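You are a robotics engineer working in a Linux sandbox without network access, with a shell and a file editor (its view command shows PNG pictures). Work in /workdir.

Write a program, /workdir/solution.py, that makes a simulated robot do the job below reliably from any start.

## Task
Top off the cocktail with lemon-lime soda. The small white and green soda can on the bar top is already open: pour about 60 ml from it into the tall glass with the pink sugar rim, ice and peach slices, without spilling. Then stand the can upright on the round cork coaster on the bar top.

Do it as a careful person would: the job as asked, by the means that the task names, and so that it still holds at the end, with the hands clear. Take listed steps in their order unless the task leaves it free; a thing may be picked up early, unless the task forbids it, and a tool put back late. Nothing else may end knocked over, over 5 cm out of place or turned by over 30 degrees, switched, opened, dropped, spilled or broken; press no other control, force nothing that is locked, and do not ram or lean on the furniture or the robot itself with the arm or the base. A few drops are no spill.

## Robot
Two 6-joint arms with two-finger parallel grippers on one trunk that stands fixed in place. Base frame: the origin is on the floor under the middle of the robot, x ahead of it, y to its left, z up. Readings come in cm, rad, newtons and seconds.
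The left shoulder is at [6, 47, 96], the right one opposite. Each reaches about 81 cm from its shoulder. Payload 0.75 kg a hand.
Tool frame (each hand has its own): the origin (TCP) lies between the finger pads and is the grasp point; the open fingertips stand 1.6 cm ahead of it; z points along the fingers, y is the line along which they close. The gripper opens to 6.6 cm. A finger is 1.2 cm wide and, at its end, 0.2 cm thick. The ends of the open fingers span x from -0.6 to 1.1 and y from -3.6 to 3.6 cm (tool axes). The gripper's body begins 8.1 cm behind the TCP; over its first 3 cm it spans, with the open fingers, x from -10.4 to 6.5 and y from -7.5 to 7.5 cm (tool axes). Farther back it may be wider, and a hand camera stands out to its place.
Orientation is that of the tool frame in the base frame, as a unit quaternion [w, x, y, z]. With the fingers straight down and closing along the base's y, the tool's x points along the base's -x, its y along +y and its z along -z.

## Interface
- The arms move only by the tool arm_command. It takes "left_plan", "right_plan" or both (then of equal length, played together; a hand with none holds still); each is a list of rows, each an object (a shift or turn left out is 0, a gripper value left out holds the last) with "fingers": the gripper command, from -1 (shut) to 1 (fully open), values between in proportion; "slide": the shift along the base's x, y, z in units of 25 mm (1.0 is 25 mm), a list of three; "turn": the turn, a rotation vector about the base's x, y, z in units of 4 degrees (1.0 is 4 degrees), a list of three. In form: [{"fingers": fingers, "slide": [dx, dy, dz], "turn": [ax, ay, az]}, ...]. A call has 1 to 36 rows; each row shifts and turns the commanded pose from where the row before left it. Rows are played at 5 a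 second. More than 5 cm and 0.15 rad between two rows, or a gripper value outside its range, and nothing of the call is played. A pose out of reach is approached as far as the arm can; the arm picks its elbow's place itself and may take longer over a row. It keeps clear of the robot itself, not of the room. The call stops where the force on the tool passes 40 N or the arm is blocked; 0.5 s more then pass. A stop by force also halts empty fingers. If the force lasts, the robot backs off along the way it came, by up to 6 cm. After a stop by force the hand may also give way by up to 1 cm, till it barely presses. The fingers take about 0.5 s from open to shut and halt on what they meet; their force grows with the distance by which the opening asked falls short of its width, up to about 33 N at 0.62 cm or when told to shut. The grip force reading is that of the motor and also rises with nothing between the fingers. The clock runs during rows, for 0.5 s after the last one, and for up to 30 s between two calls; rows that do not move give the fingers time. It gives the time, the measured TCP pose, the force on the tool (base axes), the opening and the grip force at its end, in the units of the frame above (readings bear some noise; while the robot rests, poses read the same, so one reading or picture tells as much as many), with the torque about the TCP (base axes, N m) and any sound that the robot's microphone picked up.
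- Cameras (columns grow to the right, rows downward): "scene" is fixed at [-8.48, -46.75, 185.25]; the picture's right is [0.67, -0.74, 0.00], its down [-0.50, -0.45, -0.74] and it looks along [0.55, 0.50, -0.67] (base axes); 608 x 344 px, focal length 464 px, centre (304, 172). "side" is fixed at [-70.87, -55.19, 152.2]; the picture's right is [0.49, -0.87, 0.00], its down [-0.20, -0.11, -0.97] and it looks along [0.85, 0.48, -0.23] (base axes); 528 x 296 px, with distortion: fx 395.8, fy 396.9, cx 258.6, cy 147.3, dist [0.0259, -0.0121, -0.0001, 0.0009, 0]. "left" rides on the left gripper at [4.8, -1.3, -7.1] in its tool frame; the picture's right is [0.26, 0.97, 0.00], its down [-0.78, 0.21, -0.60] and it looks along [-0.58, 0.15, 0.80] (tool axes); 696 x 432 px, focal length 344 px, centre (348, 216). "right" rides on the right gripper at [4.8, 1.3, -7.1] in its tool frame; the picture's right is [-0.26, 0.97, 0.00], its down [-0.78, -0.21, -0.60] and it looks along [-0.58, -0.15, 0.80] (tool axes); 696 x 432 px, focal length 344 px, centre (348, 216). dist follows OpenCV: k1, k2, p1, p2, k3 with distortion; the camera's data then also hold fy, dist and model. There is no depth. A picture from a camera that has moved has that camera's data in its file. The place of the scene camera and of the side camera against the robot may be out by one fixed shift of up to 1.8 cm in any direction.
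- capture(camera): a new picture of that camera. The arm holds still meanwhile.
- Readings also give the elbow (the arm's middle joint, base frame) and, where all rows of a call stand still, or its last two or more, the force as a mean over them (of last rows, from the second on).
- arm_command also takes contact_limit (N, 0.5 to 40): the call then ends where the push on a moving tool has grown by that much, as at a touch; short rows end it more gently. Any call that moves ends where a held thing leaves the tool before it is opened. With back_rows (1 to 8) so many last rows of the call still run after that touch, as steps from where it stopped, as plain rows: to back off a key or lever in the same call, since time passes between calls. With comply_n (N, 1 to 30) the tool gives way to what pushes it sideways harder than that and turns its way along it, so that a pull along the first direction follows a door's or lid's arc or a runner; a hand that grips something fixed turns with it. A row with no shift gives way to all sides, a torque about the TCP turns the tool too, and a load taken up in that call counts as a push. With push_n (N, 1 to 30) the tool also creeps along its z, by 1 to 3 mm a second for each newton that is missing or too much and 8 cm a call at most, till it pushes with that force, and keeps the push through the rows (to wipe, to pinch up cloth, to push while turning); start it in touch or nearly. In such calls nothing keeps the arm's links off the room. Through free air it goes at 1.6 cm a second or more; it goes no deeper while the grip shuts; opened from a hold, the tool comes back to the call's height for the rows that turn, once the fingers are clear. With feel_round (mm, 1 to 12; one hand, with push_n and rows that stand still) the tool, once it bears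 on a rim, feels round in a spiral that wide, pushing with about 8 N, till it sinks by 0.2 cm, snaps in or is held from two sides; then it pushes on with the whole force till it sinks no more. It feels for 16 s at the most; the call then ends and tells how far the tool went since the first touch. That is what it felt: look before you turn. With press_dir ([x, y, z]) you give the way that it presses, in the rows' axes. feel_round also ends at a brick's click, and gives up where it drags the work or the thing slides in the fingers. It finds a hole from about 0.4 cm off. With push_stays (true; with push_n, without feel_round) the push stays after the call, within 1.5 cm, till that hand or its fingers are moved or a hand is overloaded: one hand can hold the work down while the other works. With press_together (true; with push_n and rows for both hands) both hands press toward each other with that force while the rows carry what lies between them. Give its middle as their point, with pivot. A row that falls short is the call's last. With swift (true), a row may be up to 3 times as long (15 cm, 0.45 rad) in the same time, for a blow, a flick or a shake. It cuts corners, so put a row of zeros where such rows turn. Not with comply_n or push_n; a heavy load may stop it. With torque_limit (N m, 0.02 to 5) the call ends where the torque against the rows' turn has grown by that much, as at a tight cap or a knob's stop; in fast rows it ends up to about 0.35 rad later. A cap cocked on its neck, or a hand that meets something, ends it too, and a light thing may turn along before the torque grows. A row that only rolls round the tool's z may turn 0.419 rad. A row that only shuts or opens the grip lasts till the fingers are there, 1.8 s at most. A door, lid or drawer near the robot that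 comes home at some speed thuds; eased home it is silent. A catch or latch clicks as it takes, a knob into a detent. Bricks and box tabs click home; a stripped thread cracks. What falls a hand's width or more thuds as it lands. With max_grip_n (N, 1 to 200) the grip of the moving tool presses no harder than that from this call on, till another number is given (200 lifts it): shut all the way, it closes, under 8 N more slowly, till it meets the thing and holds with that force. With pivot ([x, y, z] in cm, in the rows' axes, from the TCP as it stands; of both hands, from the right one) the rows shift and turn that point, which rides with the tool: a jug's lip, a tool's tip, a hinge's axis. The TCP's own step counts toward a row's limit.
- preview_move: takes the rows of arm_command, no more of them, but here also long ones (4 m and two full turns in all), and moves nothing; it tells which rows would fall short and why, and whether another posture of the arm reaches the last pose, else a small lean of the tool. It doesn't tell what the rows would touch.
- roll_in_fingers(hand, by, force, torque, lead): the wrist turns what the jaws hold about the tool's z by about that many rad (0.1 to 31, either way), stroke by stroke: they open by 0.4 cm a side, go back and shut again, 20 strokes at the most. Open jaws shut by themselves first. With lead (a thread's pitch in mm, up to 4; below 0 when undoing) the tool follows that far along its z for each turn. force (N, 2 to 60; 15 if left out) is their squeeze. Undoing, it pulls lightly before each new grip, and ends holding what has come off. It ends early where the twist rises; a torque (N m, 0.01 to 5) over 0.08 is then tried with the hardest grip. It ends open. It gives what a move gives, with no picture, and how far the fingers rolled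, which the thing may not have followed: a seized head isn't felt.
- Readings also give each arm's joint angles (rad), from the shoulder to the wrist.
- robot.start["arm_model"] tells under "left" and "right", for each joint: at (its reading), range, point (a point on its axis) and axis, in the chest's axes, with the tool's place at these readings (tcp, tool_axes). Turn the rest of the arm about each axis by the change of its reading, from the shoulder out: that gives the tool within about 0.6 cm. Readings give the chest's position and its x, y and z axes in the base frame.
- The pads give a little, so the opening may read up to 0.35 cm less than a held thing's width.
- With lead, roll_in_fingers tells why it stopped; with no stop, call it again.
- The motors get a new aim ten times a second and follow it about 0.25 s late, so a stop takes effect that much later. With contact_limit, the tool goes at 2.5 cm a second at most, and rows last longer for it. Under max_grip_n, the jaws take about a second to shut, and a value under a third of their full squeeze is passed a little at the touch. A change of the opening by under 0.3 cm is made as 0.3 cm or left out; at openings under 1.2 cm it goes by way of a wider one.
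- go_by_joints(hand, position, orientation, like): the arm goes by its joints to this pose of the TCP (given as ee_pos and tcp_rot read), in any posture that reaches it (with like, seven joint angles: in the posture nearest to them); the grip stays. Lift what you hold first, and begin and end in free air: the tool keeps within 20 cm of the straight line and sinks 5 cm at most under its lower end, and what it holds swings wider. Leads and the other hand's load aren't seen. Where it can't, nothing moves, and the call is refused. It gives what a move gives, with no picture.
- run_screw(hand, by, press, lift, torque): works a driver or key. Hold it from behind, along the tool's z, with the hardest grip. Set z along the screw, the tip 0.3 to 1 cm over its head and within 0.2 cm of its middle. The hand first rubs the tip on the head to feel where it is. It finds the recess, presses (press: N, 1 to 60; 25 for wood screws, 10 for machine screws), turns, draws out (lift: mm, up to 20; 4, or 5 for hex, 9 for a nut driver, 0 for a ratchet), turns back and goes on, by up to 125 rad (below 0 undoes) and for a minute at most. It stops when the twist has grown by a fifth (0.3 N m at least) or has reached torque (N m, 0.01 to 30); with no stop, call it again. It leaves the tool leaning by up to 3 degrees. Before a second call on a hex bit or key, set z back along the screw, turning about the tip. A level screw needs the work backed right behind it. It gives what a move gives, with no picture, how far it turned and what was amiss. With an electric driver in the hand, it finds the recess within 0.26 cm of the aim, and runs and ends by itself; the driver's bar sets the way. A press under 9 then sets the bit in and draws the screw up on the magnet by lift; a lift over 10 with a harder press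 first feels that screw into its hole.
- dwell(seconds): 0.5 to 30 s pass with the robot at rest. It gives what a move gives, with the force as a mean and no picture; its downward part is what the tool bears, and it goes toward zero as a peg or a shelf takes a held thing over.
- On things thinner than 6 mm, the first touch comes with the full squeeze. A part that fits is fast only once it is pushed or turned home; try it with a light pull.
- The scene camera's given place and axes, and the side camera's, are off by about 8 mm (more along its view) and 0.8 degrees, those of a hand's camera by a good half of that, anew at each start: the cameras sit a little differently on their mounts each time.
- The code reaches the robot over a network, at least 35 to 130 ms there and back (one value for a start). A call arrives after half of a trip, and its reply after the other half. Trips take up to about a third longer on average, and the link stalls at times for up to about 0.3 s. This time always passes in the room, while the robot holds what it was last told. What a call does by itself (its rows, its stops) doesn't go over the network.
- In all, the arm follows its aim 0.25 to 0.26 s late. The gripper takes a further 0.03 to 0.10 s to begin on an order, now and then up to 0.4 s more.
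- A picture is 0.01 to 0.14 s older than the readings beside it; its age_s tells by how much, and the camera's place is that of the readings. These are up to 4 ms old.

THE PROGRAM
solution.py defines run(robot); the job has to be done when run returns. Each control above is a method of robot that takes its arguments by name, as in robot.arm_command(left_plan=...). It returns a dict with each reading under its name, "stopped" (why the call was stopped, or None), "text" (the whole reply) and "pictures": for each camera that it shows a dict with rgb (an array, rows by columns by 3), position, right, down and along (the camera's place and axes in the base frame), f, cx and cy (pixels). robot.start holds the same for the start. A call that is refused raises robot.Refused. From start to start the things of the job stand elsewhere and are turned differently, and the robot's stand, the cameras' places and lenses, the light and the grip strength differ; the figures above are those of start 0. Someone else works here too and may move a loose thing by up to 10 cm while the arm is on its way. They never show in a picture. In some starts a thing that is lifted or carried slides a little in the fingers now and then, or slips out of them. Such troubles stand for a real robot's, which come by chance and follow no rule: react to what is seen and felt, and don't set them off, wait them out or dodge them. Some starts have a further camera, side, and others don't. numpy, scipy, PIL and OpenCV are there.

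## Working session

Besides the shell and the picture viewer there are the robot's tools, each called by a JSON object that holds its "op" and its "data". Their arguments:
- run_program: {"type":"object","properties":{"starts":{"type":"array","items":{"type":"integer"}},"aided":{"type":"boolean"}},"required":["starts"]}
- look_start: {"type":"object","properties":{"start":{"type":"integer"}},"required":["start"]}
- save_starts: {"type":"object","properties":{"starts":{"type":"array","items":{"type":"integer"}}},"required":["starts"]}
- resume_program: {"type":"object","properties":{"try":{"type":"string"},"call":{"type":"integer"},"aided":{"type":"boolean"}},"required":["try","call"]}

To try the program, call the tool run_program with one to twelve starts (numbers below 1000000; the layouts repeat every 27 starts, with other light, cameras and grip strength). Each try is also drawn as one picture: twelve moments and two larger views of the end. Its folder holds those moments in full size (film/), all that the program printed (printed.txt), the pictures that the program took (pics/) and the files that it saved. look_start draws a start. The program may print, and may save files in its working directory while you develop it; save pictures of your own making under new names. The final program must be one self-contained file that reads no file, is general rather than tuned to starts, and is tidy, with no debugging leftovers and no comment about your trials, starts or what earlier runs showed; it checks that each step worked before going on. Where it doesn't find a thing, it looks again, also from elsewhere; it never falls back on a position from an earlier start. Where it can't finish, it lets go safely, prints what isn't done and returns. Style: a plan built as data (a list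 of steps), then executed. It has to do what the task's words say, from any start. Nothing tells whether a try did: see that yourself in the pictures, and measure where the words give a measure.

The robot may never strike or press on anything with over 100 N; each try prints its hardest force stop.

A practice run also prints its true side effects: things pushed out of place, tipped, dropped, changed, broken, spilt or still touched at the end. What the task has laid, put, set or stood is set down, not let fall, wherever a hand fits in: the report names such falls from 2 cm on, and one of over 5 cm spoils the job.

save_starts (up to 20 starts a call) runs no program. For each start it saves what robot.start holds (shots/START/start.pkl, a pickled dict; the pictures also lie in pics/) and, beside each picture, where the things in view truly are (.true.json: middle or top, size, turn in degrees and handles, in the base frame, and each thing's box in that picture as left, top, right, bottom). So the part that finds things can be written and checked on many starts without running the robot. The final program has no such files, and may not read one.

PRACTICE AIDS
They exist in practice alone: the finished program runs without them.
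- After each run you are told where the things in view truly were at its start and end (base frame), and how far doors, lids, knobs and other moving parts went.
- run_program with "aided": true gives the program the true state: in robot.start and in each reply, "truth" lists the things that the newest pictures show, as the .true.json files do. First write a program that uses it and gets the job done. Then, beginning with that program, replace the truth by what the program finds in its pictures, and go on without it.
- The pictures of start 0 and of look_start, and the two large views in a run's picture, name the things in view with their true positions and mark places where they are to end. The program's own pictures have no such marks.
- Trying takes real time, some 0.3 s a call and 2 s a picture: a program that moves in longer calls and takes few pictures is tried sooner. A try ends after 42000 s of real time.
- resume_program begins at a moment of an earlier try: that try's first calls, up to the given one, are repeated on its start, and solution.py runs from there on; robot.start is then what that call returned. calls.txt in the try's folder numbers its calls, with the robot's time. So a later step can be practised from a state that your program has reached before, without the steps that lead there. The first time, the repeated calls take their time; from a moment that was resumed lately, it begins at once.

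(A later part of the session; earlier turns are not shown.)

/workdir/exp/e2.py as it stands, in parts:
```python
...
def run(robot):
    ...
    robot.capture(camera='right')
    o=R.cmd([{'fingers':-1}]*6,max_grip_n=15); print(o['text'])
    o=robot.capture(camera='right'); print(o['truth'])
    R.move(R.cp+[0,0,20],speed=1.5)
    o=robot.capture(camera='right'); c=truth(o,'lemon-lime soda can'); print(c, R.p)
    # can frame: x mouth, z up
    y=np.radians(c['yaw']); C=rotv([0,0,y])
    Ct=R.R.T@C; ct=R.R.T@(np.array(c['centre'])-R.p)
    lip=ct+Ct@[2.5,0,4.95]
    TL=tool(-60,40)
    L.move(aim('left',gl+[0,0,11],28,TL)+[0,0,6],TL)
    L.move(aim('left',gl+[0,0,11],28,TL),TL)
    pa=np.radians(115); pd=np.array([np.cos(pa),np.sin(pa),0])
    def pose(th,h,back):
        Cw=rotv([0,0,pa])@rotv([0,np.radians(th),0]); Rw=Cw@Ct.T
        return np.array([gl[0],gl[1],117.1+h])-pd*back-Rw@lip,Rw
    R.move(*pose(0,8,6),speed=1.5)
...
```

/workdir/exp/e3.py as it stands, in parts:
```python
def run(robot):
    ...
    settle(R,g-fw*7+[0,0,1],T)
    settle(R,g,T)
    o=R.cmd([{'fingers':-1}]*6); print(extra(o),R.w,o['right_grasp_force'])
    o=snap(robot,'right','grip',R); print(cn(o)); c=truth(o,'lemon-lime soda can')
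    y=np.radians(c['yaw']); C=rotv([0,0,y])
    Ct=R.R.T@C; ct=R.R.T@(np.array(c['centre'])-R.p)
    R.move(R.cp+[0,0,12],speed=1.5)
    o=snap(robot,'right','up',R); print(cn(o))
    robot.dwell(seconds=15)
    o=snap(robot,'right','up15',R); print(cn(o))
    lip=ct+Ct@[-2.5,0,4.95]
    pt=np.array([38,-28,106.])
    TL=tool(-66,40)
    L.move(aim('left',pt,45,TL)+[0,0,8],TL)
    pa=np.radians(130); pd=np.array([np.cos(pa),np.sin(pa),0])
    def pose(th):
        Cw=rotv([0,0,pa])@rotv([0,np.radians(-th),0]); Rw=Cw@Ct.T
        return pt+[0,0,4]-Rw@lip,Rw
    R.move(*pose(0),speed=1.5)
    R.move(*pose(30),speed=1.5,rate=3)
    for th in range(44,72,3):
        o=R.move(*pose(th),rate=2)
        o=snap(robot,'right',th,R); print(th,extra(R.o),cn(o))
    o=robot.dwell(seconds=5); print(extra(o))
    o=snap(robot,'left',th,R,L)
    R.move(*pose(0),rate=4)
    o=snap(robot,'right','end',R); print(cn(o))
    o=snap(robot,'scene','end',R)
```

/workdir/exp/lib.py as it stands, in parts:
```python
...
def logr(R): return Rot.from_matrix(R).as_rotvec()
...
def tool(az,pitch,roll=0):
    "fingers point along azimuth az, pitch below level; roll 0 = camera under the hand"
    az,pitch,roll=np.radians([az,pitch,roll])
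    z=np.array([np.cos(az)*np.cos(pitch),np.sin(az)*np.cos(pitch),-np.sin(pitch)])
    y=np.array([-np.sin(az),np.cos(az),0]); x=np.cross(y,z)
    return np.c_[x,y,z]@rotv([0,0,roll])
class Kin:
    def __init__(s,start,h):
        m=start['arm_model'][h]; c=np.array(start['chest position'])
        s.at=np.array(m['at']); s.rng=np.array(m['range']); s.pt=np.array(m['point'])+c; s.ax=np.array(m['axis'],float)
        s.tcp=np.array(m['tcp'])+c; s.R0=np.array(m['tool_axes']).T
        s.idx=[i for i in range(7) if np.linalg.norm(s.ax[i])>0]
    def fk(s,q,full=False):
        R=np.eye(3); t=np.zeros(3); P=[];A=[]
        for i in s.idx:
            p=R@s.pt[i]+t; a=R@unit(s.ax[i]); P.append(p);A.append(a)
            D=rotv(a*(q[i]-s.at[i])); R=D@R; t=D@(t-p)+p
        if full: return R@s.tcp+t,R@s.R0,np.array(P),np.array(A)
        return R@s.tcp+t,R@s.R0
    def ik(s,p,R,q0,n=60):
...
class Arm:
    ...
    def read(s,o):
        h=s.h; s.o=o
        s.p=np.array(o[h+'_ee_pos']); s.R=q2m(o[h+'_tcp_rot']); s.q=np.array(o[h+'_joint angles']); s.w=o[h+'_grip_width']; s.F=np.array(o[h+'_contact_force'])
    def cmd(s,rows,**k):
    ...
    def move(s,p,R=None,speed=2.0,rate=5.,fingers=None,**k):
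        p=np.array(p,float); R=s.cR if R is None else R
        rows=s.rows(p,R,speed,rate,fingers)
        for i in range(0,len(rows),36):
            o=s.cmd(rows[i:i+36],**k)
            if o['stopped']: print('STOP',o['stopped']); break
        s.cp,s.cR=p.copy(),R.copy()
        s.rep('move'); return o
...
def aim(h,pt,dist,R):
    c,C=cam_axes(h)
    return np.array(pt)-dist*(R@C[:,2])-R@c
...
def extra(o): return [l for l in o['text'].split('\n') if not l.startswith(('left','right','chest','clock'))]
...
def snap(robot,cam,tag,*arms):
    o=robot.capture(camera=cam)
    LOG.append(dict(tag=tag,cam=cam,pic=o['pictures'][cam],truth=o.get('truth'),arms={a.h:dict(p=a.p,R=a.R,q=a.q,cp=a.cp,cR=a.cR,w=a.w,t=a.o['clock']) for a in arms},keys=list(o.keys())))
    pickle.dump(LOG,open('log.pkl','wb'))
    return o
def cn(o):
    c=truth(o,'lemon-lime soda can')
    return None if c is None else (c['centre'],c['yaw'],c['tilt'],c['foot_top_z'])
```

View /workdir/view/b.png

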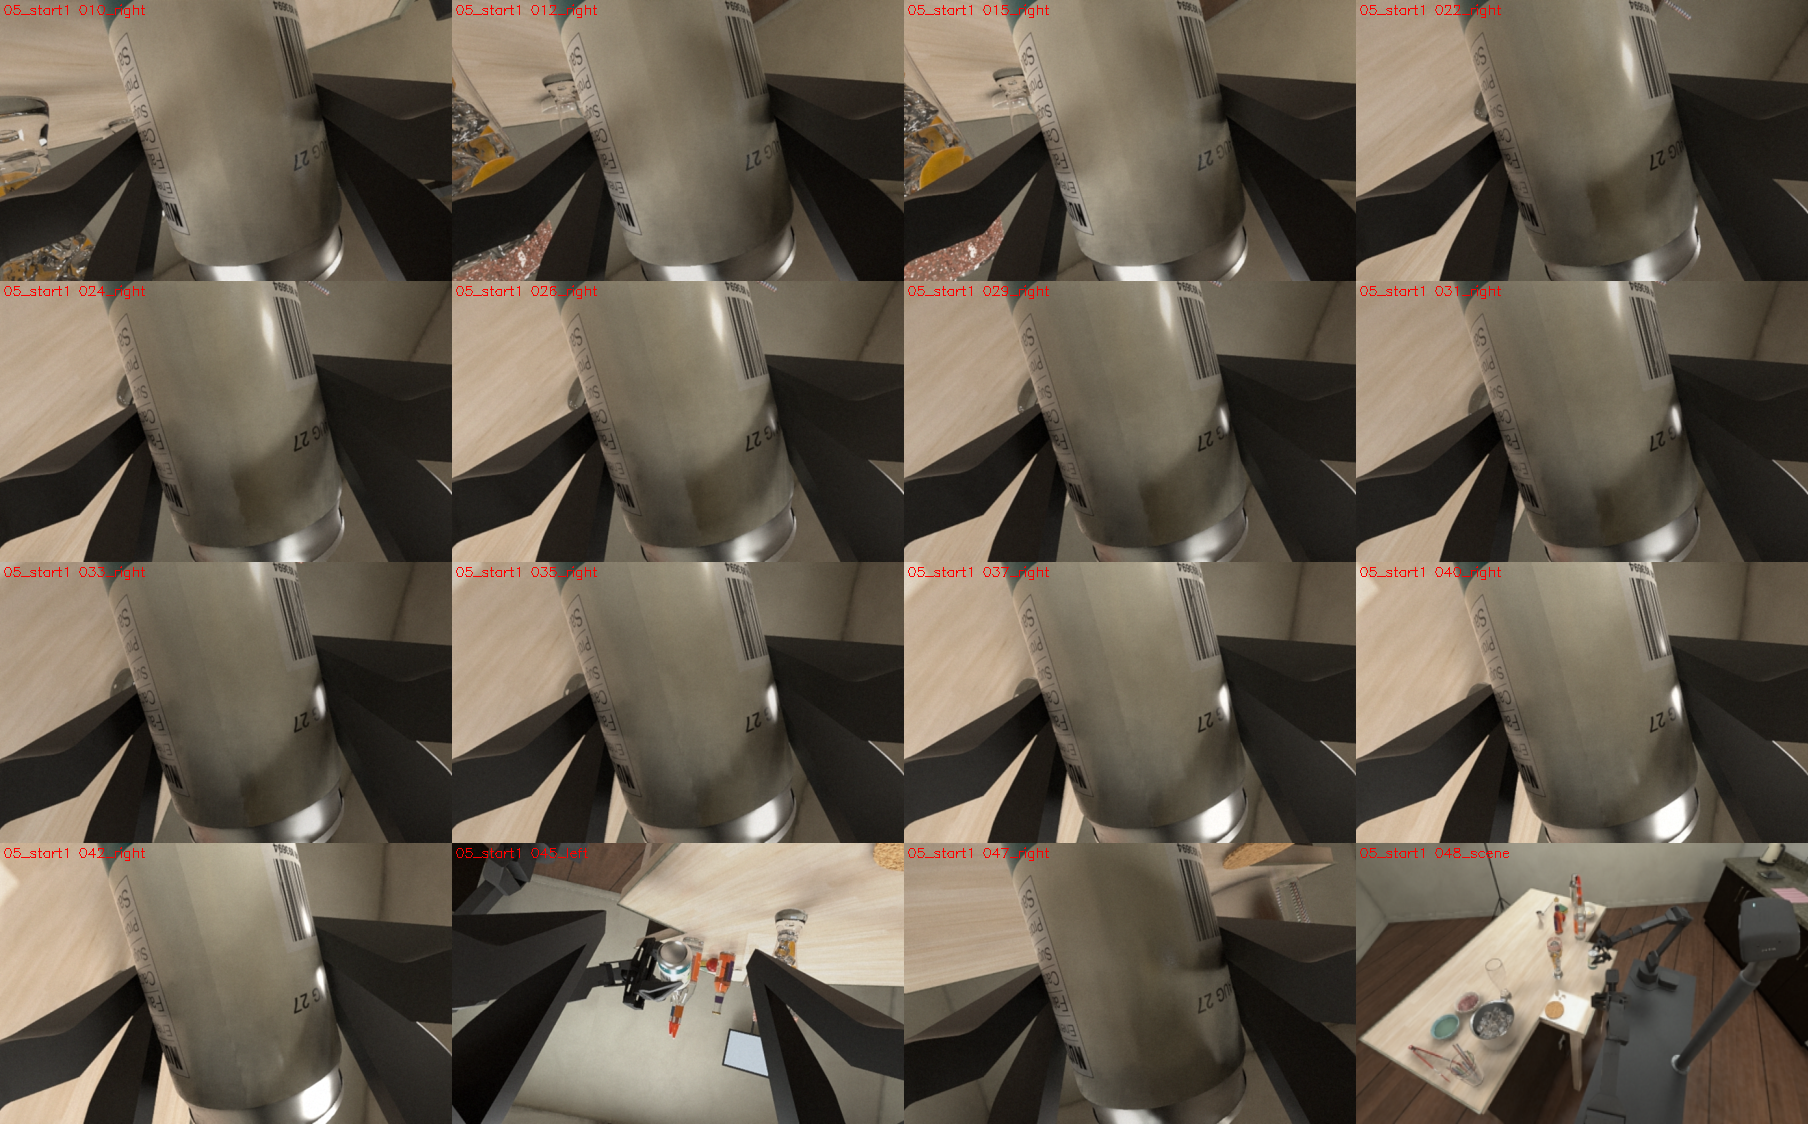

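```bash
cd /workdir; python3 - <<'E'
s=open('exp/e3.py').read()
s=s.replace("lip=ct+Ct@[-2.5,0,4.95]","lip=ct+Ct@[2.5,0,4.95]").replace("np.radians(-th)","np.radians(th)").replace("    robot.dwell(seconds=15)\n    o=snap(robot,'right','up15',R); print(cn(o))\n","")
s=s.replace("pt=np.array([38,-28,106.])","pt=np.array([42,-22,104.])").replace("TL=tool(-66,40)","TL=tool(-62,50)").replace("aim('left',pt,45,TL)+[0,0,8]","aim('left',pt,32,TL)+[0,0,2]").replace("pa=np.radians(130)","pa=np.radians(150)")
s=s.replace("range(44,72,3)","range(44,67,3)")
s=s.replace("    o=robot.dwell(seconds=5); print(extra(o))\n","    for i in range(5):\n        o=robot.dwell(seconds=1); print(extra(o)); o=snap(robot,'left',th,R,L)\n")
open('exp/e4.py','w').write(s)
E
cat exp/lib.py exp/e4.py > solution.py
```

```text
(no output)
```

{"op": "run_program", "data": {"starts": [1], "aided": true}}

```text
start 1: the program ran to its end; ended at 52 s after 43 calls; force stops 0; side effects: spilled 9 ml or g; soda is still touched; something was spilt; picture: runs/006_start1/film.png
truly, at the start (base frame, cm): lemon-lime soda can middle [35.7, -16.2, 99.4], turned 162.0 degrees; sugar-rimmed glass middle [54.4, -16.2, 105.8], turned 90.0 degrees; coaster middle [45.5, 4.7, 94.8], turned -95.0 degrees; pour spout middle [56.0, -51.8, 124.6], turned 114.0 degrees; peach vodka bottle middle [56.0, -51.8, 108.8], turned 114.0 degrees; paper straw middle [57.0, 46.3, 105.3], turned 166.0 degrees; paper straw middle [57.2, 44.9, 105.3], turned -165.0 degrees; paper straw middle [57.3, 47.1, 105.3], turned 154.0 degrees; paper straw middle [57.8, 47.9, 105.3], turned 143.0 degrees; paper straw middle [57.8, 43.8, 105.3], turned -132.0 degrees; paper straw middle [58.5, 48.5, 105.3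], turned 130.0 degrees; paper straw middle [59.8, 48.9, 105.3], turned 96.0 degrees; pint glass middle [60.1, 45.9, 102.0], turned 90.0 degrees; paper straw middle [61.8, 43.4, 105.3], turned -46.0 degrees; paper straw middle [62.5, 44.0, 105.3], turned -35.0 degrees; pour spout middle [61.0, -62.0, 125.2], turned 114.0 degrees
truly, at the end (base frame, cm): lemon-lime soda can middle [43.9, -23.6, 102.4], turned 152.0 degrees; sugar-rimmed glass middle [54.4, -16.2, 105.8], turned 90.0 degrees; coaster middle [45.5, 4.7, 94.8], turned -95.0 degrees; ring pull middle [45.3, -24.4, 107.0], turned to -0.0 degrees (shut 0.0, open 85.0); ice cube middle [53.7, -14.9, 116.6], turned 97.0 degrees; peach vodka bottle middle [56.0, -51.8, 108.8], turned 114.0 degrees; pour spout middle [56.0, -51.8, 124.6], turned 114.0 degrees; peach bellini bottle middle [71.5, -50.5, 105.8], turned 120.0 degrees; ice cube middle [58.5, 21.6, 100.1], turned 48.0 degrees; twist-off cap middle [71.5, -50.5, 117.1], turned 120.0 degrees; ice cube middle [61.1, 20.3, 99.2], turned 108.0 degrees; peach schnapps bottle middle [61.0, -62.0, 109.1], turned 114.0 degrees; plain tall glass middle [73.0, 8.5, 105.8], turned 90.0 degrees; ice cube middle [63.5, 21.0, 101.2], turned 84.0 degrees; ice cube middle [61.4, 23.7, 99.3], turned 106.0 degrees
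truly, parts that move: ring pull turns from 0 (shut) to 85 (open) degrees: -0 at the start, -0 to -0 on the way, -0 at the end
[] 5.28 32.6
([36.0, -16.3, 99.5], 161.0, 0, [94.5, 104.4])
([36.3, -15.9, 109.9], 161.0, 1, [104.8, 114.9])
44 [] ([46.9, -24.9, 104.1], 152.0, 43, [98.5, 109.8])
47 [] ([46.9, -25.0, 104.3], 152.0, 45, [98.7, 110.0])
50 [] ([47.0, -25.0, 104.6], 153.0, 49, [99.1, 110.1])
53 [] ([46.9, -25.0, 104.6], 154.0, 50, [99.0, 110.1])
56 [] ([46.9, -25.2, 104.8], 155.0, 51, [99.3, 110.3])
59 [] ([47.0, -25.4, 105.1], 156.0, 52, [99.6, 110.6])
62 [] ([46.9, -25.4, 105.2], 157.0, 53, [99.7, 110.7])
65 [] ([47.0, -25.4, 105.6], 158.0, 54, [100.1, 111.0])
[]
[]
[]
[]
[]
([43.9, -23.6, 102.5], 152.0, 9, [97.1, 107.8])
```

```bash
cd /workdir; cat > exp/e5.py <<'E'
def run(robot):
    R=Arm(robot,'right'); D=[]
    def rec(tag):
        qc,e=R.kin.ik(R.cp,R.cR,R.q); p,M=R.kin.fk(R.q)
        D.append((tag,R.o['clock'],qc,R.q.copy(),R.p-R.cp,p-R.p,np.degrees(logr(M@R.R.T)),R.F))
    R.move([26,-40,125],tool(20,80)); rec('a')
    R.move([44,-12,128],tool(42,40)); rec('b')
    for i in range(3): R.read(robot.dwell(seconds=2)); rec('dwell')
    q0=R.kin.ik(R.cp,R.cR,R.q)[0]
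    for j in (0,1,3,4,5,6):
        for d in (.01,.02,.03,.05,.04,.03,.02,.01,0,-.02,-.01,0):
            q=q0.copy(); q[j]+=d
            R.move(*R.kin.fk(q)); rec('j%d'%j)
    pickle.dump(D,open('d.pkl','wb'))
E
cat exp/lib.py exp/e5.py > solution.py
```

```text
(no output)
```

{"op": "run_program", "data": {"starts": [1,5]}}

```text
start 1: the program ran to its end; ended at 76 s after 77 calls; force stops 0; side effects: none; picture: runs/007_start1/film.png
truly, at the start (base frame, cm): lemon-lime soda can middle [35.7, -16.2, 99.4], turned 162.0 degrees; sugar-rimmed glass middle [54.4, -16.2, 105.8], turned 90.0 degrees; coaster middle [45.5, 4.7, 94.8], turned -95.0 degrees; pour spout middle [56.0, -51.8, 124.6], turned 114.0 degrees; peach vodka bottle middle [56.0, -51.8, 108.8], turned 114.0 degrees; paper straw middle [57.0, 46.3, 105.3], turned 166.0 degrees; paper straw middle [57.2, 44.9, 105.3], turned -165.0 degrees; paper straw middle [57.3, 47.1, 105.3], turned 154.0 degrees; paper straw middle [57.8, 47.9, 105.3], turned 143.0 degrees; paper straw middle [57.8, 43.8, 105.3], turned -132.0 degrees; paper straw middle [58.5, 48.5, 105.3], turned 130.0 degrees; paper straw middle [59.8, 48.9, 105.3], turned 96.0 degrees; pint glass middle [60.1, 45.9, 102.0], turned 90.0 degrees; paper straw middle [61.8, 43.4, 105.3], turned -46.0 degrees; paper straw middle [62.5, 44.0, 105.3], turned -35.0 degrees; pour spout middle [61.0, -62.0, 125.2], turned 114.0 degrees
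truly, at the end (base frame, cm): lemon-lime soda can middle [35.7, -16.2, 99.4], turned 162.0 degrees; sugar-rimmed glass middle [54.4, -16.2, 105.8], turned 90.0 degrees; coaster middle [45.5, 4.7, 94.8], turned -95.0 degrees; ice cube middle [53.7, -14.9, 116.6], turned 97.0 degrees; ice cube middle [55.1, -17.6, 113.9], turned 88.0 degrees; paper straw middle [57.0, 46.3, 105.3], turned 166.0 degrees; paper straw middle [57.2, 44.9, 105.3], turned -165.0 degrees; paper straw middle [57.3, 47.1, 105.3], turned 154.0 degrees; paper straw middle [57.8, 47.9, 105.3], turned 143.0 degrees; paper straw middle [57.8, 43.8, 105.3], turned -132.0 degrees; paper straw middle [58.5, 48.5, 105.3], turned 130.0 degrees; paper straw middle [59.8, 48.9, 105.3], turned 96.0 degrees; pint glass middle [60.1, 45.9, 102.0], turned 90.0 degrees; paper straw middle [61.8, 43.4, 105.3], turned -46.0 degrees; paper straw middle [62.5, 44.0, 105.3], turned -35.0 degrees; ice cube middle [60.4, 26.7, 99.4], turned -135.0 degrees

start 5: the program ran to its end; ended at 69 s after 77 calls; force stops 0; side effects: none; picture: runs/007_start5/film.png
truly, at the start (base frame, cm): lemon-lime soda can middle [34.5, -22.5, 99.4], turned -125.0 degrees; sugar-rimmed glass middle [54.4, -16.2, 105.8], turned 90.0 degrees; coaster middle [48.1, 0.9, 94.8], turned 86.0 degrees; pour spout middle [56.0, -51.8, 124.6], turned 114.0 degrees; peach vodka bottle middle [56.0, -51.8, 108.8], turned 114.0 degrees; paper straw middle [57.0, 46.3, 105.3], turned 166.0 degrees; paper straw middle [57.3, 47.1, 105.3], turned 154.0 degrees; paper straw middle [57.2, 44.9, 105.3], turned -165.0 degrees; paper straw middle [57.8, 47.9, 105.3], turned 143.0 degrees; paper straw middle [57.8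, 43.8, 105.3], turned -132.0 degrees; paper straw middle [58.5, 48.5, 105.3], turned 130.0 degrees; paper straw middle [59.8, 48.9, 105.3], turned 96.0 degrees; pint glass middle [60.1, 45.9, 102.0], turned 90.0 degrees; paper straw middle [61.8, 43.4, 105.3], turned -46.0 degrees; paper straw middle [62.5, 44.0, 105.3], turned -35.0 degrees; pour spout middle [61.0, -62.0, 125.2], turned 114.0 degrees
truly, at the end (base frame, cm): lemon-lime soda can middle [34.5, -22.5, 99.4], turned -125.0 degrees; sugar-rimmed glass middle [54.4, -16.2, 105.8], turned 90.0 degrees; coaster middle [48.1, 0.9, 94.8], turned 86.0 degrees; ice cube middle [53.7, -14.9, 116.6], turned 97.0 degrees; ice cube middle [55.1, -17.6, 113.9], turned 88.0 degrees; paper straw middle [57.0, 46.3, 105.3], turned 166.0 degrees; paper straw middle [57.3, 47.1, 105.3], turned 154.0 degrees; paper straw middle [57.2, 44.9, 105.3], turned -165.0 degrees; paper straw middle [57.8, 47.9, 105.3], turned 143.0 degrees; paper straw middle [57.8, 43.8, 105.3], turned -132.0 degrees; paper straw middle [58.5, 48.5, 105.3], turned 130.0 degrees; paper straw middle [59.8, 48.9, 105.3], turned 96.0 degrees; pint glass middle [60.1, 45.9, 102.0], turned 90.0 degrees; paper straw middle [61.8, 43.4, 105.3], turned -46.0 degrees; paper straw middle [62.5, 44.0, 105.3], turned -35.0 degrees; ice cube middle [63.6, 32.3, 99.1], turned 62.0 degrees
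```

```bash
cd /workdir; python3 - <<'E'
import pickle,numpy as np
np.set_printoptions(precision=1,suppress=True,linewidth=170)
for s in (1,5):
    D=pickle.load(open(f'runs/007_start{s}/d.pkl','rb'))
    for d in D[:5]: print(d[0],d[1],'q-qc mrad',(d[3]-d[2])*1000,'perr',d[4],'fk',d[5],d[6])
    q0=D[4][2]
    for k,j in enumerate((0,1,3,4,5,6)):
        S=D[5+12*k:17+12*k]
        print('j',j,'cmd',np.array([d[2][j]-q0[j] for d in S]).round(3)*1000,'\n    lag',np.array([d[3][j]-d[2][j] for d in S])*1000)
E
```

```text
a 2.1 q-qc mrad [-16.1  11.3   0.    4.9   6.1  -6.2  -6.9] perr [ 0.5 -0.1 -0.4] fk [0. 0. 0.] [ 0.  -0.1 -0.1]
b 6.1 q-qc mrad [-4.   0.1  0.  10.8 -1.2  1.2  5.8] perr [ 0.1 -0.1 -0.4] fk [ 0. -0. -0.] [ 0. -0.  0.]
dwell 8.8 q-qc mrad [-0.   0.1  0.  10.8 -1.2 -7.8  5.8] perr [ 0.1  0.  -0.3] fk [-0.   0.1 -0. ] [ 0.  -0.   0.1]
dwell 11.4 q-qc mrad [-0.   0.2  0.   8.5 -1.2 -7.6  5.8] perr [ 0.1  0.1 -0.3] fk [-0.   0.   0.1] [-0.  0.  0.]
dwell 14.1 q-qc mrad [-0.   2.1  0.   8.8 -1.2 -7.8  5.8] perr [ 0.1  0.1 -0.3] fk [ 0.  0. -0.] [-0.1  0.1  0. ]
j 0 cmd [ 10.  20.  30.  50.  40.  30.  20.  10.   0. -20. -10.   0.] 
    lag [-2.  1.  1. -1.  7.  5.  6.  2.  5.  6. -2. -0.]
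j 1 cmd [ 10.  20.  30.  50.  40.  30.  20.  10.  -0. -20. -10.  -0.] 
    lag [ -2.9 -11.9  -7.9   0.2  10.1  20.1  30.1  32.1  31.1  32.1  20.1  10.1]
j 3 cmd [ 10.  20.  30.  50.  40.  30.  20.  10.   0. -20. -10.   0.] 
    lag [17.8 21.8 11.8  3.8 12.8 13.8  7.8  7.8 10.8  7.8  2.8  3.8]
j 4 cmd [ 10.  20.  30.  50.  40.  30.  20.  10.  -0. -20. -10.  -0.] 
    lag [ -7.2  -7.2 -10.2  -6.2   3.8   1.8  -0.2   4.8   7.8   4.8  -5.2  -4.1]
j 5 cmd [ 10.  20.  30.  50.  40.  30.  20.  10.  -0. -20. -10.  -0.] 
    lag [-19.8 -22.8 -11.8 -12.8  -4.8  -9.8   0.2  -0.8   1.2   3.2 -11.8  -2.7]
j 6 cmd [ 10.  20.  30.  50.  40.  30.  20.  10.   0. -20. -10.   0.] 
    lag [-4.2 -5.2 -6.2 -2.2  7.8  8.8 11.8  0.8 10.8  8.8 -1.2  0.8]
a 2.0 q-qc mrad [-6.9 12.   0.   6.2  2.2 -6.1 -2.6] perr [ 0.5  0.1 -0.4] fk [-0. -0. -0.] [-0.   0.   0.1]
b 6.0 q-qc mrad [-0.4 -0.7  0.  10.2 -6.   3.7  9.5] perr [ 0.  -0.1 -0.5] fk [ 0.  -0.   0.1] [ 0.  -0.1  0. ]
dwell 8.5 q-qc mrad [ 0.6  2.4  0.   5.1 -5.9  3.8  9.4] perr [ 0.1  0.  -0.4] fk [-0.  -0.1  0. ] [ 0.  -0.  -0.1]
dwell 11.1 q-qc mrad [ 0.6  2.3  0.   3.1 -5.9  1.7  9.5] perr [ 0.1  0.  -0.4] fk [ 0.  -0.1  0.1] [ 0.2 -0.2 -0.1]
dwell 13.6 q-qc mrad [ 0.6  7.2  0.  -5.6 -4.   7.6  2.5] perr [ 0.1  0.1 -0.3] fk [-0.  -0.1  0. ] [-0.  -0.  -0.1]
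j 0 cmd [ 10.  20.  30.  50.  40.  30.  20.  10.   0. -20. -10.   0.] 
    lag [-2.4  1.6  2.6 -0.4  2.6  5.6  5.6 -0.4  2.6  3.6 -4.4  0.6]
j 1 cmd [ 10.  20.  30.  50.  40.  30.  20.  10.  -0. -20. -10.  -0.] 
    lag [ 4.3 -1.7  4.3 -1.7  8.2 18.2 28.2 38.3 37.3 36.3 26.2 16.2]
j 3 cmd [ 10.  20.  30.  50.  40.  30.  20.  10.   0. -20. -10.   0.] 
    lag [-6.6 -9.8 -5.6  0.4 10.3 11.4  9.4 11.3 10.3  2.4 -0.6 -6.6]
j 4 cmd [ 10.  20.  30.  50.  40.  30.  20.  10.  -0. -20. -10.  -0.] 
    lag [-11.   -7.   -1.   -8.9   4.   -3.    5.    0.    6.    5.   -7.   -3. ]
j 5 cmd [ 10.  20.  30.  50.  40.  30.  20.  10.  -0. -20. -10.  -0.] 
    lag [-6.4 -2.4 -7.4 -2.4  7.6  8.6  8.6 11.6 12.6  7.6 -5.4 -1.4]
j 6 cmd [ 10.  20.  30.  50.  40.  30.  20.  10.   0. -20. -10.   0.] 
    lag [-2.5 -0.5  0.5 -7.5  2.5  3.5  3.5  4.5  2.5  8.5 -6.5 -6.5]
```

```bash
cd /workdir; mkdir -p src; cat > src/a_head.py <<'E'
"""Top off the cocktail with 60 ml of soda, then stand the can on the coaster.

One hand takes the can from the side, first turning it on the bar until its mouth
lies towards a finger, and pours by rolling. The other hand's camera watches: it
lines the can up with the glass and reads the level of the drink.
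Lengths are in cm, volumes in ml, and angles in degrees except for joint angles.
"""
from collections import namedtuple

import cv2
import numpy as np
from scipy import ndimage
from scipy.optimize import least_squares
from scipy.spatial.transform import Rotation

UP = np.array([0.0, 0.0, 1.0])


class Failed(Exception):
    """A step could not be done."""


# ---------------------------------------------------------------- geometry

def unit(v):
    return v / np.linalg.norm(v, axis=-1, keepdims=True)


def spin(vector):
    """Rotation matrix of a rotation vector (rad)."""
    return cv2.Rodrigues(np.asarray(vector, float))[0]


def turn_of(matrix):
    """Rotation vector (rad) of a rotation matrix."""
    return Rotation.from_matrix(matrix).as_rotvec()


def yawed(angle):
    return spin(UP * np.radians(angle))


def pitched(angle):
    return spin([0.0, np.radians(angle), 0.0])


def heading(angle):
    return yawed(angle)[:, 0]


def bearing(vector):
    return float(np.degrees(np.arctan2(vector[1], vector[0])))


def wrap(angle):
    return (angle + 180.0) % 360.0 - 180.0


def span(vector):
    """Length of the level part of a vector."""
    return float(np.hypot(vector[0], vector[1]))


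def lean(axis):
    """Angle between a direction and the vertical."""
    return float(np.degrees(np.arccos(np.clip(axis[2], -1.0, 1.0))))


class Pose(namedtuple("Pose", "p R")):
    """A frame: its origin p and its axes, the columns of R."""

    def __matmul__(self, other):
        return Pose(self.p + self.R @ other.p, self.R @ other.R)

    def inverse(self):
        return Pose(-self.R.T @ self.p, self.R.T)

    def carry(self, points):
        return np.asarray(points, float) @ self.R.T + self.p

    def shifted(self, by):
        return Pose(self.p + by, self.R)


def upright(foot, yaw=0.0):
    return Pose(np.array(foot, float), yawed(yaw))


def hand_pose(point, azimuth, pitch):
    """Tool at a point, its fingers heading along azimuth and dipping by pitch."""
    return Pose(np.array(point, float), yawed(azimuth) @ pitched(90.0 + pitch))


def blend(a, b, share):
    return Pose(a.p + share * (b.p - a.p), spin(share * turn_of(b.R @ a.R.T)) @ a.R)


def gap(a, b):
    """Distance and angle between two poses."""
    return np.linalg.norm(b.p - a.p), np.degrees(np.linalg.norm(turn_of(b.R @ a.R.T)))


E
cat > src/c_motion.py <<'E'
# ---------------------------------------------------------------- arms

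# Balls (x, y, z, radius in the tool frame) that cover fingers, rail, mount, camera and wrist.
HAND_BALLS = np.array(
    [(0, side * y, z, r) for side in (-1, 1)
     for y, z, r in ((3.4, 0.8, 0.8), (3.8, -1.5, 1.1), (4.4, -4.0, 1.6), (5.0, -6.5, 2.0),
                     (5.4, -9.6, 2.6), (2.0, -9.6, 2.8))]
    + [(-4.5, 0, -11.0, 2.6), (-8.0, 0, -10.5, 3.0), (4.6, 0, -8.6, 2.2), (0, 0, -14.0, 4.0)])
SHOULDER = 1            # index of the joint that lifts the whole arm
SHOULDER_LAG = 0.00062  # rad by which friction holds it back on the way up, per cm of reach
LOAD_SAG = 0.00010      # rad by which the can draws it down, per cm of reach

Column = namedtuple("Column", "foot radius height")


class Chain:
    """Forward and inverse kinematics of one arm."""

    def __init__(self, model, chest):
        self.at = np.array(model["at"])
        self.limits = np.array(model["range"])
        self.moving = [i for i, axis in enumerate(model["axis"]) if any(axis)]
        self.points = chest.carry(model["point"])
        self.axes = np.array(model["axis"]) @ chest.R.T
        self.tool = chest @ Pose(np.array(model["tcp"]), np.array(model["tool_axes"]).T)

    def forward(self, q):
        """Tool pose, and a point and the axis of each joint."""
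        frame, points, axes = upright(np.zeros(3)), [], []
        for i in self.moving:
            points.append(frame.carry(self.points[i]))
            axes.append(frame.R @ self.axes[i])
            turn = spin(axes[-1] * (q[i] - self.at[i]))
            frame = Pose(points[-1] - turn @ points[-1], turn) @ frame
        return frame @ self.tool, np.array(points), np.array(axes)

    def inverse(self, pose, seed):
        """Joint angles next to seed that reach the pose, or None."""
        q = np.array(seed, float)
        for _ in range(40):
            tool, points, axes = self.forward(q)
            error = np.r_[(pose.p - tool.p) / 30.0, turn_of(pose.R @ tool.R.T)]
            if np.linalg.norm(error) < 5e-4:
                return q
            jacobian = np.vstack([np.cross(axes, tool.p - points).T / 30.0, axes.T])
            step = jacobian.T @ np.linalg.solve(jacobian @ jacobian.T + 1e-3 * np.eye(6), error)
            q[self.moving] += step * min(1.0, 0.4 / np.abs(step).max())
            q = np.clip(q, self.limits[:, 0], self.limits[:, 1])
        return None

    def trace(self, poses, seed):
        """Joint angles along a path, or None if it leaves the reach or flips the wrist."""
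        track = []
        for pose in poses:
            seed = self.inverse(pose, seed)
            if seed is None or seed[3] < 0.3 or seed[5] < 0.15:
                return None
            track.append(seed)
        return track


class Arm:
    """One arm: its readings, its paths and its commands."""

    def __init__(self, robot, name):
        start = robot.start
        chest = Pose(np.array(start["chest position"]), np.array(start["chest axes"]).T)
        self.robot, self.name = robot, name
        self.chain = Chain(start["arm_model"][name], chest)
        self.shoulder = self.chain.points[SHOULDER]
        self.inward = -np.sign(self.shoulder[1])  # sense of a turn towards the other arm
        self.held = None                          # pose of the can in the tool frame
        self.read(start)
        self.resync()
        self.home = self.pose

    def read(self, reply):
        w, x, y, z = reply[self.name + "_tcp_rot"]
        self.pose = Pose(np.array(reply[self.name + "_ee_pos"]),
                         Rotation.from_quat([x, y, z, w]).as_matrix())
        self.q = np.array(reply[self.name + "_joint angles"])
        self.opening = reply[self.name + "_grip_width"]
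        self.clock = reply["clock"]

    def resync(self):
        """Take the measured pose as the commanded one, as the robot does after a stop."""
        self.aim = self.commanded = self.pose
        self.lead = 0.0

    def radial(self, point):
        return bearing(point - self.shoulder)

    def reach(self, point):
        return span(point - self.shoulder)

    def around(self, azimuth, reach, height):
        return np.r_[(self.shoulder + reach * heading(azimuth))[:2], height]

    def line(self, a, b, step=1.5, swing=4.0):
        """Poses along a straight line, easing in and out."""
        distance, angle = gap(a, b)
        count = int(np.ceil(1.3 * max(distance / step, angle / swing, 0.1)))
        shares = np.arange(1, count + 1) / count
        return [blend(a, b, s) for s in shares - 0.3 * np.sin(2 * np.pi * shares) / (2 * np.pi)]

    def arc(self, a, b, step=2.0, swing=5.0):
        """Poses along a sweep about the shoulder."""
        pivot = upright(np.r_[self.shoulder[:2], 0.0])
        first, last = self.radial(a.p), self.radial(b.p)
        flat_a, flat_b = ((pivot @ upright(np.zeros(3), azimuth)).inverse() @ pose
                          for azimuth, pose in ((first, a), (last, b)))
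        distance, angle = gap(flat_a, flat_b)
        distance += np.radians(abs(last - first)) * max(flat_a.p[0], flat_b.p[0])
        count = int(np.ceil(max(distance / step, (angle + abs(last - first)) / swing, 1.0)))
        shares = np.arange(1, count + 1) / count
        return [pivot @ upright(np.zeros(3), first + s * (last - first)) @ blend(flat_a, flat_b, s)
                for s in shares - 0.3 * np.sin(2 * np.pi * shares) / (2 * np.pi)]

    def balls(self, q):
        """Centres and radii of balls that cover the arm and what it holds."""
        tool, joints, _ = self.chain.forward(q)
        centres = [tool.carry(HAND_BALLS[:, :3]), np.linspace(joints[2], joints[4], 7),
                   np.linspace(joints[4], joints[5], 3)]
        radii = [HAND_BALLS[:, 3], np.full(10, 4.5)]
        if self.held is not None:
            centres.append((tool @ self.held).carry(np.outer([2.0, 5.0, 8.0], UP)))
            radii.append(np.full(3, 3.2))
        return np.vstack(centres), np.concatenate(radii)

    def clearance(self, track, columns):
        """Least distance between the arm, along a joint track, and some upright columns."""
        least = np.inf
        for q in track:
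            centres, radii = self.balls(q)
            for foot, radius, height in columns:
                aside = np.maximum(np.linalg.norm((centres - foot)[:, :2], axis=1) - radius, 0.0)
                above = np.maximum(centres[:, 2] - foot[2] - height, 0.0)
                least = min(least, (np.hypot(aside, above) - radii).min())
        return least

    def route(self, goal, columns):
        """A path to the goal that clears the columns: direct, else drawn in and raised."""
        start, best = self.aim, None
        ends = (start, goal)
        nearer = min(self.reach(end.p) for end in ends)
        higher = max(end.p[2] for end in ends)
        ways = [[]]
        for reach, height in ((nearer, higher), (max(nearer - 6, 22), higher + 4),
                              (max(nearer - 14, 22), higher + 4), (max(nearer - 22, 22), higher + 8)):
            raised = [Pose(np.r_[end.p[:2], height], end.R) for end in ends]
            drawn_in = [Pose(self.around(self.radial(end.p), reach, height), end.R) for end in ends]
            ways += [raised, drawn_in, raised[:1] + drawn_in + raised[1:]]
        for way in ways:
            stops = [start] + way + [goal]
            path = [pose for a, b in zip(stops, stops[1:]) if max(gap(a, b)) > 0.1 for pose in self.arc(a, b)]
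            track = self.chain.trace(path or [goal], self.q)
            if track is None:
                continue
            room = self.clearance(track, columns)
            if best is None or room > best[0]:
                best = (room, path or [goal])
            if room >= min(4.0, self.clearance([track[0], track[-1]], columns) - 0.2):
                break
        return best[1] if best is not None and best[0] > 0.5 else None

    def command(self, rows, **options):
        """Play rows; returns why the robot stopped them, or None."""
        for first in range(0, len(rows), 36):
            reply = self.robot.arm_command(**{self.name + "_plan": rows[first:first + 36]}, **options)
            self.read(reply)
            if reply["stopped"]:
                self.resync()
                return reply["stopped"]
        return None

    def follow(self, path, trim=0.0, **options):
        """Go along a path, leading the shoulder by what friction will hold it back."""
        rows, q, lifted = [], self.q, self.q[SHOULDER]
        for pose in path:
            q = self.chain.inverse(pose, q)
            if q is None:
                raise Failed("the %s arm cannot reach where it has to go" % self.name)
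            wanted = self.lead
            if abs(q[SHOULDER] - lifted) > 0.004:
                rising, lifted = q[SHOULDER] < lifted, q[SHOULDER]
                wanted = self.reach(pose.p) * (SHOULDER_LAG * rising + LOAD_SAG * (self.held is not None))
            repeats = 1 if pose is not path[-1] else int(abs(wanted - self.lead) / 0.02) + 1
            for _ in range(repeats):
                self.lead += np.clip(wanted - self.lead, -0.02, 0.02)
                order = q + trim
                order[SHOULDER] -= self.lead
                target = self.chain.forward(order)[0]
                rows += rows_between(self.commanded, target)
                self.commanded = target
        self.aim = path[-1]
        return self.command(rows, **options)

    def settle(self, within=0.3, tries=4):
        """Take out what the soft joints still lack of the pose aimed at."""
        trim = np.zeros(7)
        for _ in range(tries):
            distance, angle = gap(self.pose, self.aim)
            wanted = self.chain.inverse(self.aim, self.q)
            if (distance < within and angle < 1.5) or wanted is None:
                return
            lack = wanted - self.q
            if lack[SHOULDER] * (self.lead - 0.5 * SHOULDER_LAG * self.reach(self.aim.p)) > 0:
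                lack[SHOULDER] = trim[SHOULDER] = 0.0
            trim = np.clip(trim + 0.8 * lack, -0.03, 0.03)
            if self.follow([self.aim], trim):
                return

    def grip(self, fingers):
        return self.command([{"fingers": fingers}] * 5)


def rows_between(a, b):
    """Rows of arm_command that take the commanded pose from a to b."""
    distance, angle = gap(a, b)
    count = int(max(distance / 4.5, angle / 8.0)) + 1
    return [{"slide": ((b.p - a.p) / 2.5 / count).tolist(),
             "turn": (np.degrees(turn_of(b.R @ a.R.T)) / 4.0 / count).tolist()}] * count


E
cat > tools/layouts.py <<'E'
import pickle, json, glob, numpy as np
REL={'vodka':(1.6,-35.6,4.1,34),'schnapps':(6.6,-45.8,4,34.3),'bellini':(17.1,-34.3,3,23),'plain':(18.6,24.7,4,22.6),'bucket':(9.1,42.2,10,12),'straws':(5.7,62.1,5,21)}
def layout(s):
    T={}
    for f in glob.glob(f'/workdir/shots/{s}/pics/*.true.json'):
        for t in json.load(open(f))['things']: T.setdefault(t['name'],t)
    foot=lambda n: np.r_[T[n]['centre'][:2],94.5]
    g=foot('sugar-rimmed glass'); a=np.radians(T['sugar-rimmed glass']['yaw']-90); c,sn=np.cos(a),np.sin(a)
    other={k:(g+[c*x-sn*y,sn*x+c*y,0],r,h) for k,(x,y,r,h) in REL.items()}
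    return dict(glass=g,can=foot('lemon-lime soda can'),mouth=T['lemon-lime soda can']['yaw'],coaster=foot('coaster'),other=other,start=pickle.load(open(f'/workdir/shots/{s}/start.pkl','rb')))
E
cat > /tmp/t1.py <<'E'
import sys; sys.path.insert(0,'tools')
from layouts import *
exec(open('src/a_head.py').read()+open('src/c_motion.py').read())
class Rb: pass
for s in range(27):
    L=layout(s); rb=Rb(); rb.start=L['start']
    arms=[Arm(rb,n) for n in('right','left')]
    A=min(arms,key=lambda a:max(a.reach(L[k]) for k in('glass','can','coaster')))
    out=[]
    for pitch in (30,48):
        row=''
        for off in range(-40,91,10):
            az=A.radial(L['can'])-A.inward*off
            g=hand_pose(L['can']+5.3*UP,az,pitch); pre=g.shifted(-8*heading(az)); up=pre.shifted(12*UP)
            path=A.arc(A.aim,up,4,10); tr=A.chain.trace(path,A.q)
            t2=tr and A.chain.trace(A.line(up,pre,3)+A.line(pre,g,3),tr[-1])
            if not t2: row+='  .  '; continue
            c1=A.clearance(t2,[Column(L['glass'],4,24.5)]); c2=A.clearance(t2,[Column(*o) for o in L['other'].values()])
            row+=' %2d/%d'%(min(c1,99),min(max(c2,0),9))
        out.append(row)
    print('%2d %s %2.0f'%(s,A.name[0],A.reach(L['can'])),' |'.join(out))
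E
time python3 /tmp/t1.py
```

```text
 0 r 45  10/9 11/9 11/9 11/9  .   10/9 10/9  9/9  9/9  9/9  9/9  8/9  7/9  5/9 | 10/9 11/9 11/9 11/9 11/9 10/9 10/9  9/9  9/9  9/9  8/9  7/9  6/9  5/9
 1 r 43   9/9 10/9 10/9 10/9  .   11/9 12/9 12/9 13/9 13/9 12/9 12/9 11/9 11/9 |  8/9  9/9 10/9 10/9 11/9 11/9 12/9 12/9 12/9 12/9 12/9 12/9 11/9 11/9
 2 r 41  11/9 10/9 10/9  9/9  .    8/9  8/9  8/9  8/9  7/9  6/9  4/9  2/9  1/9 | 10/9 10/9 10/9  9/9  9/9  8/9  8/9  8/9  7/9  6/9  5/9  4/9  2/9  1/9
 3 l 60   6/9  8/9 11/9 13/9  .   17/9 18/9 20/9 20/9 20/9 21/9  .    .    .   |  7/9  9/9 11/9 13/9 15/9 16/9 18/9 19/9 20/9 20/9  .    .    .    .  
 4 r 36   9/9  9/9 10/9 10/9  .   11/9 12/9 12/9 11/9 11/9 10/9 10/9  9/9  9/9 |  9/9 10/9 10/9 10/9 11/9 11/9 11/9 11/9 11/9 11/9 10/9 10/9  9/9  9/9
 5 r 38  12/9 13/9 13/9 13/9  .   14/9 15/9 15/9 14/9 14/9 13/9 13/9 12/9 12/9 | 12/9 13/9 13/9 13/9 14/9 14/9 14/9 14/9 14/9 14/9 13/9 13/9 12/9 12/9
 6 r 46   4/9  4/9  4/9  5/9  .    6/9  7/9  7/9  7/9  6/9  5/9  5/9  4/9  4/9 |  4/9  4/9  5/9  5/9  6/9  6/9  6/9  6/9  6/9  6/9  6/9  5/9  5/9  4/9
 7 r 50   8/0 10/2 11/5 12/9  .   13/9 13/9 13/9 14/9 14/9 15/9 15/9 14/9  .   |  8/3  9/5 10/7 12/9 12/9 13/9 13/9 13/9 14/9 15/9 15/9 15/9 15/9  .  
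 8 l 67   0/9  3/9  6/9  8/9  .   11/9 13/9 14/9 14/9 15/9  .    .    .    .   |  .    3/9  6/9  8/9  9/9 11/9 12/9 13/9  .    .    .    .    .    .  
 9 r 45   7/8  8/9  8/9  9/9  .    9/9  8/9  8/9  7/9  7/9  6/9  6/9  6/9  5/9 |  7/9  8/9  8/9  9/9  9/9  9/9  8/9  8/9  7/9  7/9  7/9  6/9  5/9  4/9
10 r 36  15/9 15/9 15/9 16/9  .   17/9 17/9 18/9 17/9 17/9 16/9 16/9 15/9 15/9 | 15/9 15/9 15/9 16/9 16/9 17/9 17/9 17/9 17/9 17/9 16/9 16/9 16/9 15/9
11 r 47   8/4  9/7  9/9  8/9  .    7/9  6/9  6/9  6/9  6/9  5/9  4/9  2/9  0/9 |  8/5  8/7  8/9  8/9  8/9  7/9  7/9  6/9  6/9  5/9  4/9  3/9  2/9  0/9
12 r 42   9/9 10/9 10/9 10/9  .   11/9 12/9 12/9 13/9 13/9 12/9 12/9 11/9 11/9 |  8/9 10/9 10/9 10/9 11/9 11/9 12/9 12/9 12/9 12/9 12/9 12/9 11/9 11/9
13 r 34  17/9 18/9 18/9 18/9  .   17/9 16/9 16/9 15/9 15/9 15/9 13/9 12/9 10/9 | 17/9 18/9 18/9 18/9 17/9 17/9 16/9 16/9 16/9 15/9 14/9 13/9 11/9 10/9
14 r 50   4/9  4/9  4/9  5/9  .    6/9  6/9  7/9  7/9  6/9  6/9  5/9  5/9  .   |  4/9  4/9  4/9  5/9  5/9  6/9  6/9  6/9  6/9  6/9  6/9  5/9  5/9  .  
15 r 37  19/8 18/9 18/9 17/9  .   16/9 16/9 16/9 15/9 13/9 12/9 10/9  8/9  6/9 | 18/8 18/9 18/9 17/9 17/9 17/9 16/9 15/9 14/9 13/9 12/9 10/9  8/9  6/9
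16 r 45  11/9 12/9 13/9 13/9  .   14/9 14/9 15/9 15/9 16/9 16/9 15/9 14/9 14/9 | 10/9 11/9 13/9 13/9 13/9 14/9 14/9 15/9 15/9 15/9 15/9 15/9 15/9 14/9
17 r 44  13/5 13/7 12/8 12/9  .   11/9 10/9 10/9 10/9  9/9  8/9  6/9  4/9  3/9 | 12/5 12/7 12/8 12/9 11/9 11/9 10/9 10/9  9/9  8/9  7/9  6/9  4/9  3/9
18 r 50   3/9  3/9  3/9  4/9  .    5/9  5/9  6/9  6/9  5/9  5/9  4/9  4/9  .   |  3/9  3/9  3/9  4/9  4/9  5/9  5/9  5/9  5/9  5/9  5/9  4/9  4/9  .  
19 r 38  12/9 13/9 13/9 13/9  .   14/9 15/9 15/9 15/9 14/9 14/9 13/9 13/9 12/9 | 12/9 13/9 13/9 13/9 14/9 14/9 15/9 15/9 15/9 14/9 14/9 13/9 13/9 13/9
20 r 44  11/9 12/9 12/9 13/9  .   13/9 14/9 14/9 15/9 15/9 15/9 14/9 14/9 13/9 | 10/9 11/9 12/9 13/9 13/9 13/9 14/9 14/9 15/9 15/9 15/9 14/9 14/9 13/9
21 r 41  15/6 15/8 15/9 14/9  .   13/9 13/9 13/9 13/9 12/9 10/9  9/9  7/9  5/9 | 15/6 15/8 15/9 14/9 14/9 13/9 13/9 13/9 12/9 11/9 10/9  8/9  7/9  5/9
22 r 31  27/9 27/9 26/9 26/9  .   25/9 25/9 24/9 23/9 22/9 20/9 18/9 16/9 13/9 | 27/9 27/9 26/9 26/9 25/9 25/9 25/9 24/9 23/9 21/9 20/9 18/9 16/9 14/9
23 r 40  10/9 10/9 11/9 11/9  .   11/9 11/9 10/9 10/9  9/9  9/9  9/9  8/9  7/9 | 10/9 10/9 11/9 11/9 11/9 11/9 11/9 10/9 10/9 10/9  9/9  9/9  8/9  7/9
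24 r 33  21/9 21/9 20/9 20/9  .   19/9 19/9 18/9 17/9 15/9 14/9 12/9  9/9  6/9 | 21/9 21/9 20/9 20/9 19/9 19/9 19/9 17/9 16/9 15/9 14/9 12/9  9/9  7/9
25 r 39   9/9  9/9 10/9 10/9  .   11/9 11/9 12/9 12/9 12/9 11/9 10/9 10/9 10/9 |  9/9  9/9 10/9 10/9 10/9 11/9 12/9 12/9 12/9 12/9 11/9 11/9 10/9 10/9
26 r 48   9/3  9/6  8/8  8/9  .    7/9  6/9  6/9  6/9  5/9  4/9  2/9  1/9  0/9 |  8/4  8/6  8/8  8/9  7/9  7/9  6/9  6/9  5/9  4/9  3/9  2/9  1/9  .  
real	0m16.916s
user	0m16.587s
sys	0m0.195s
```

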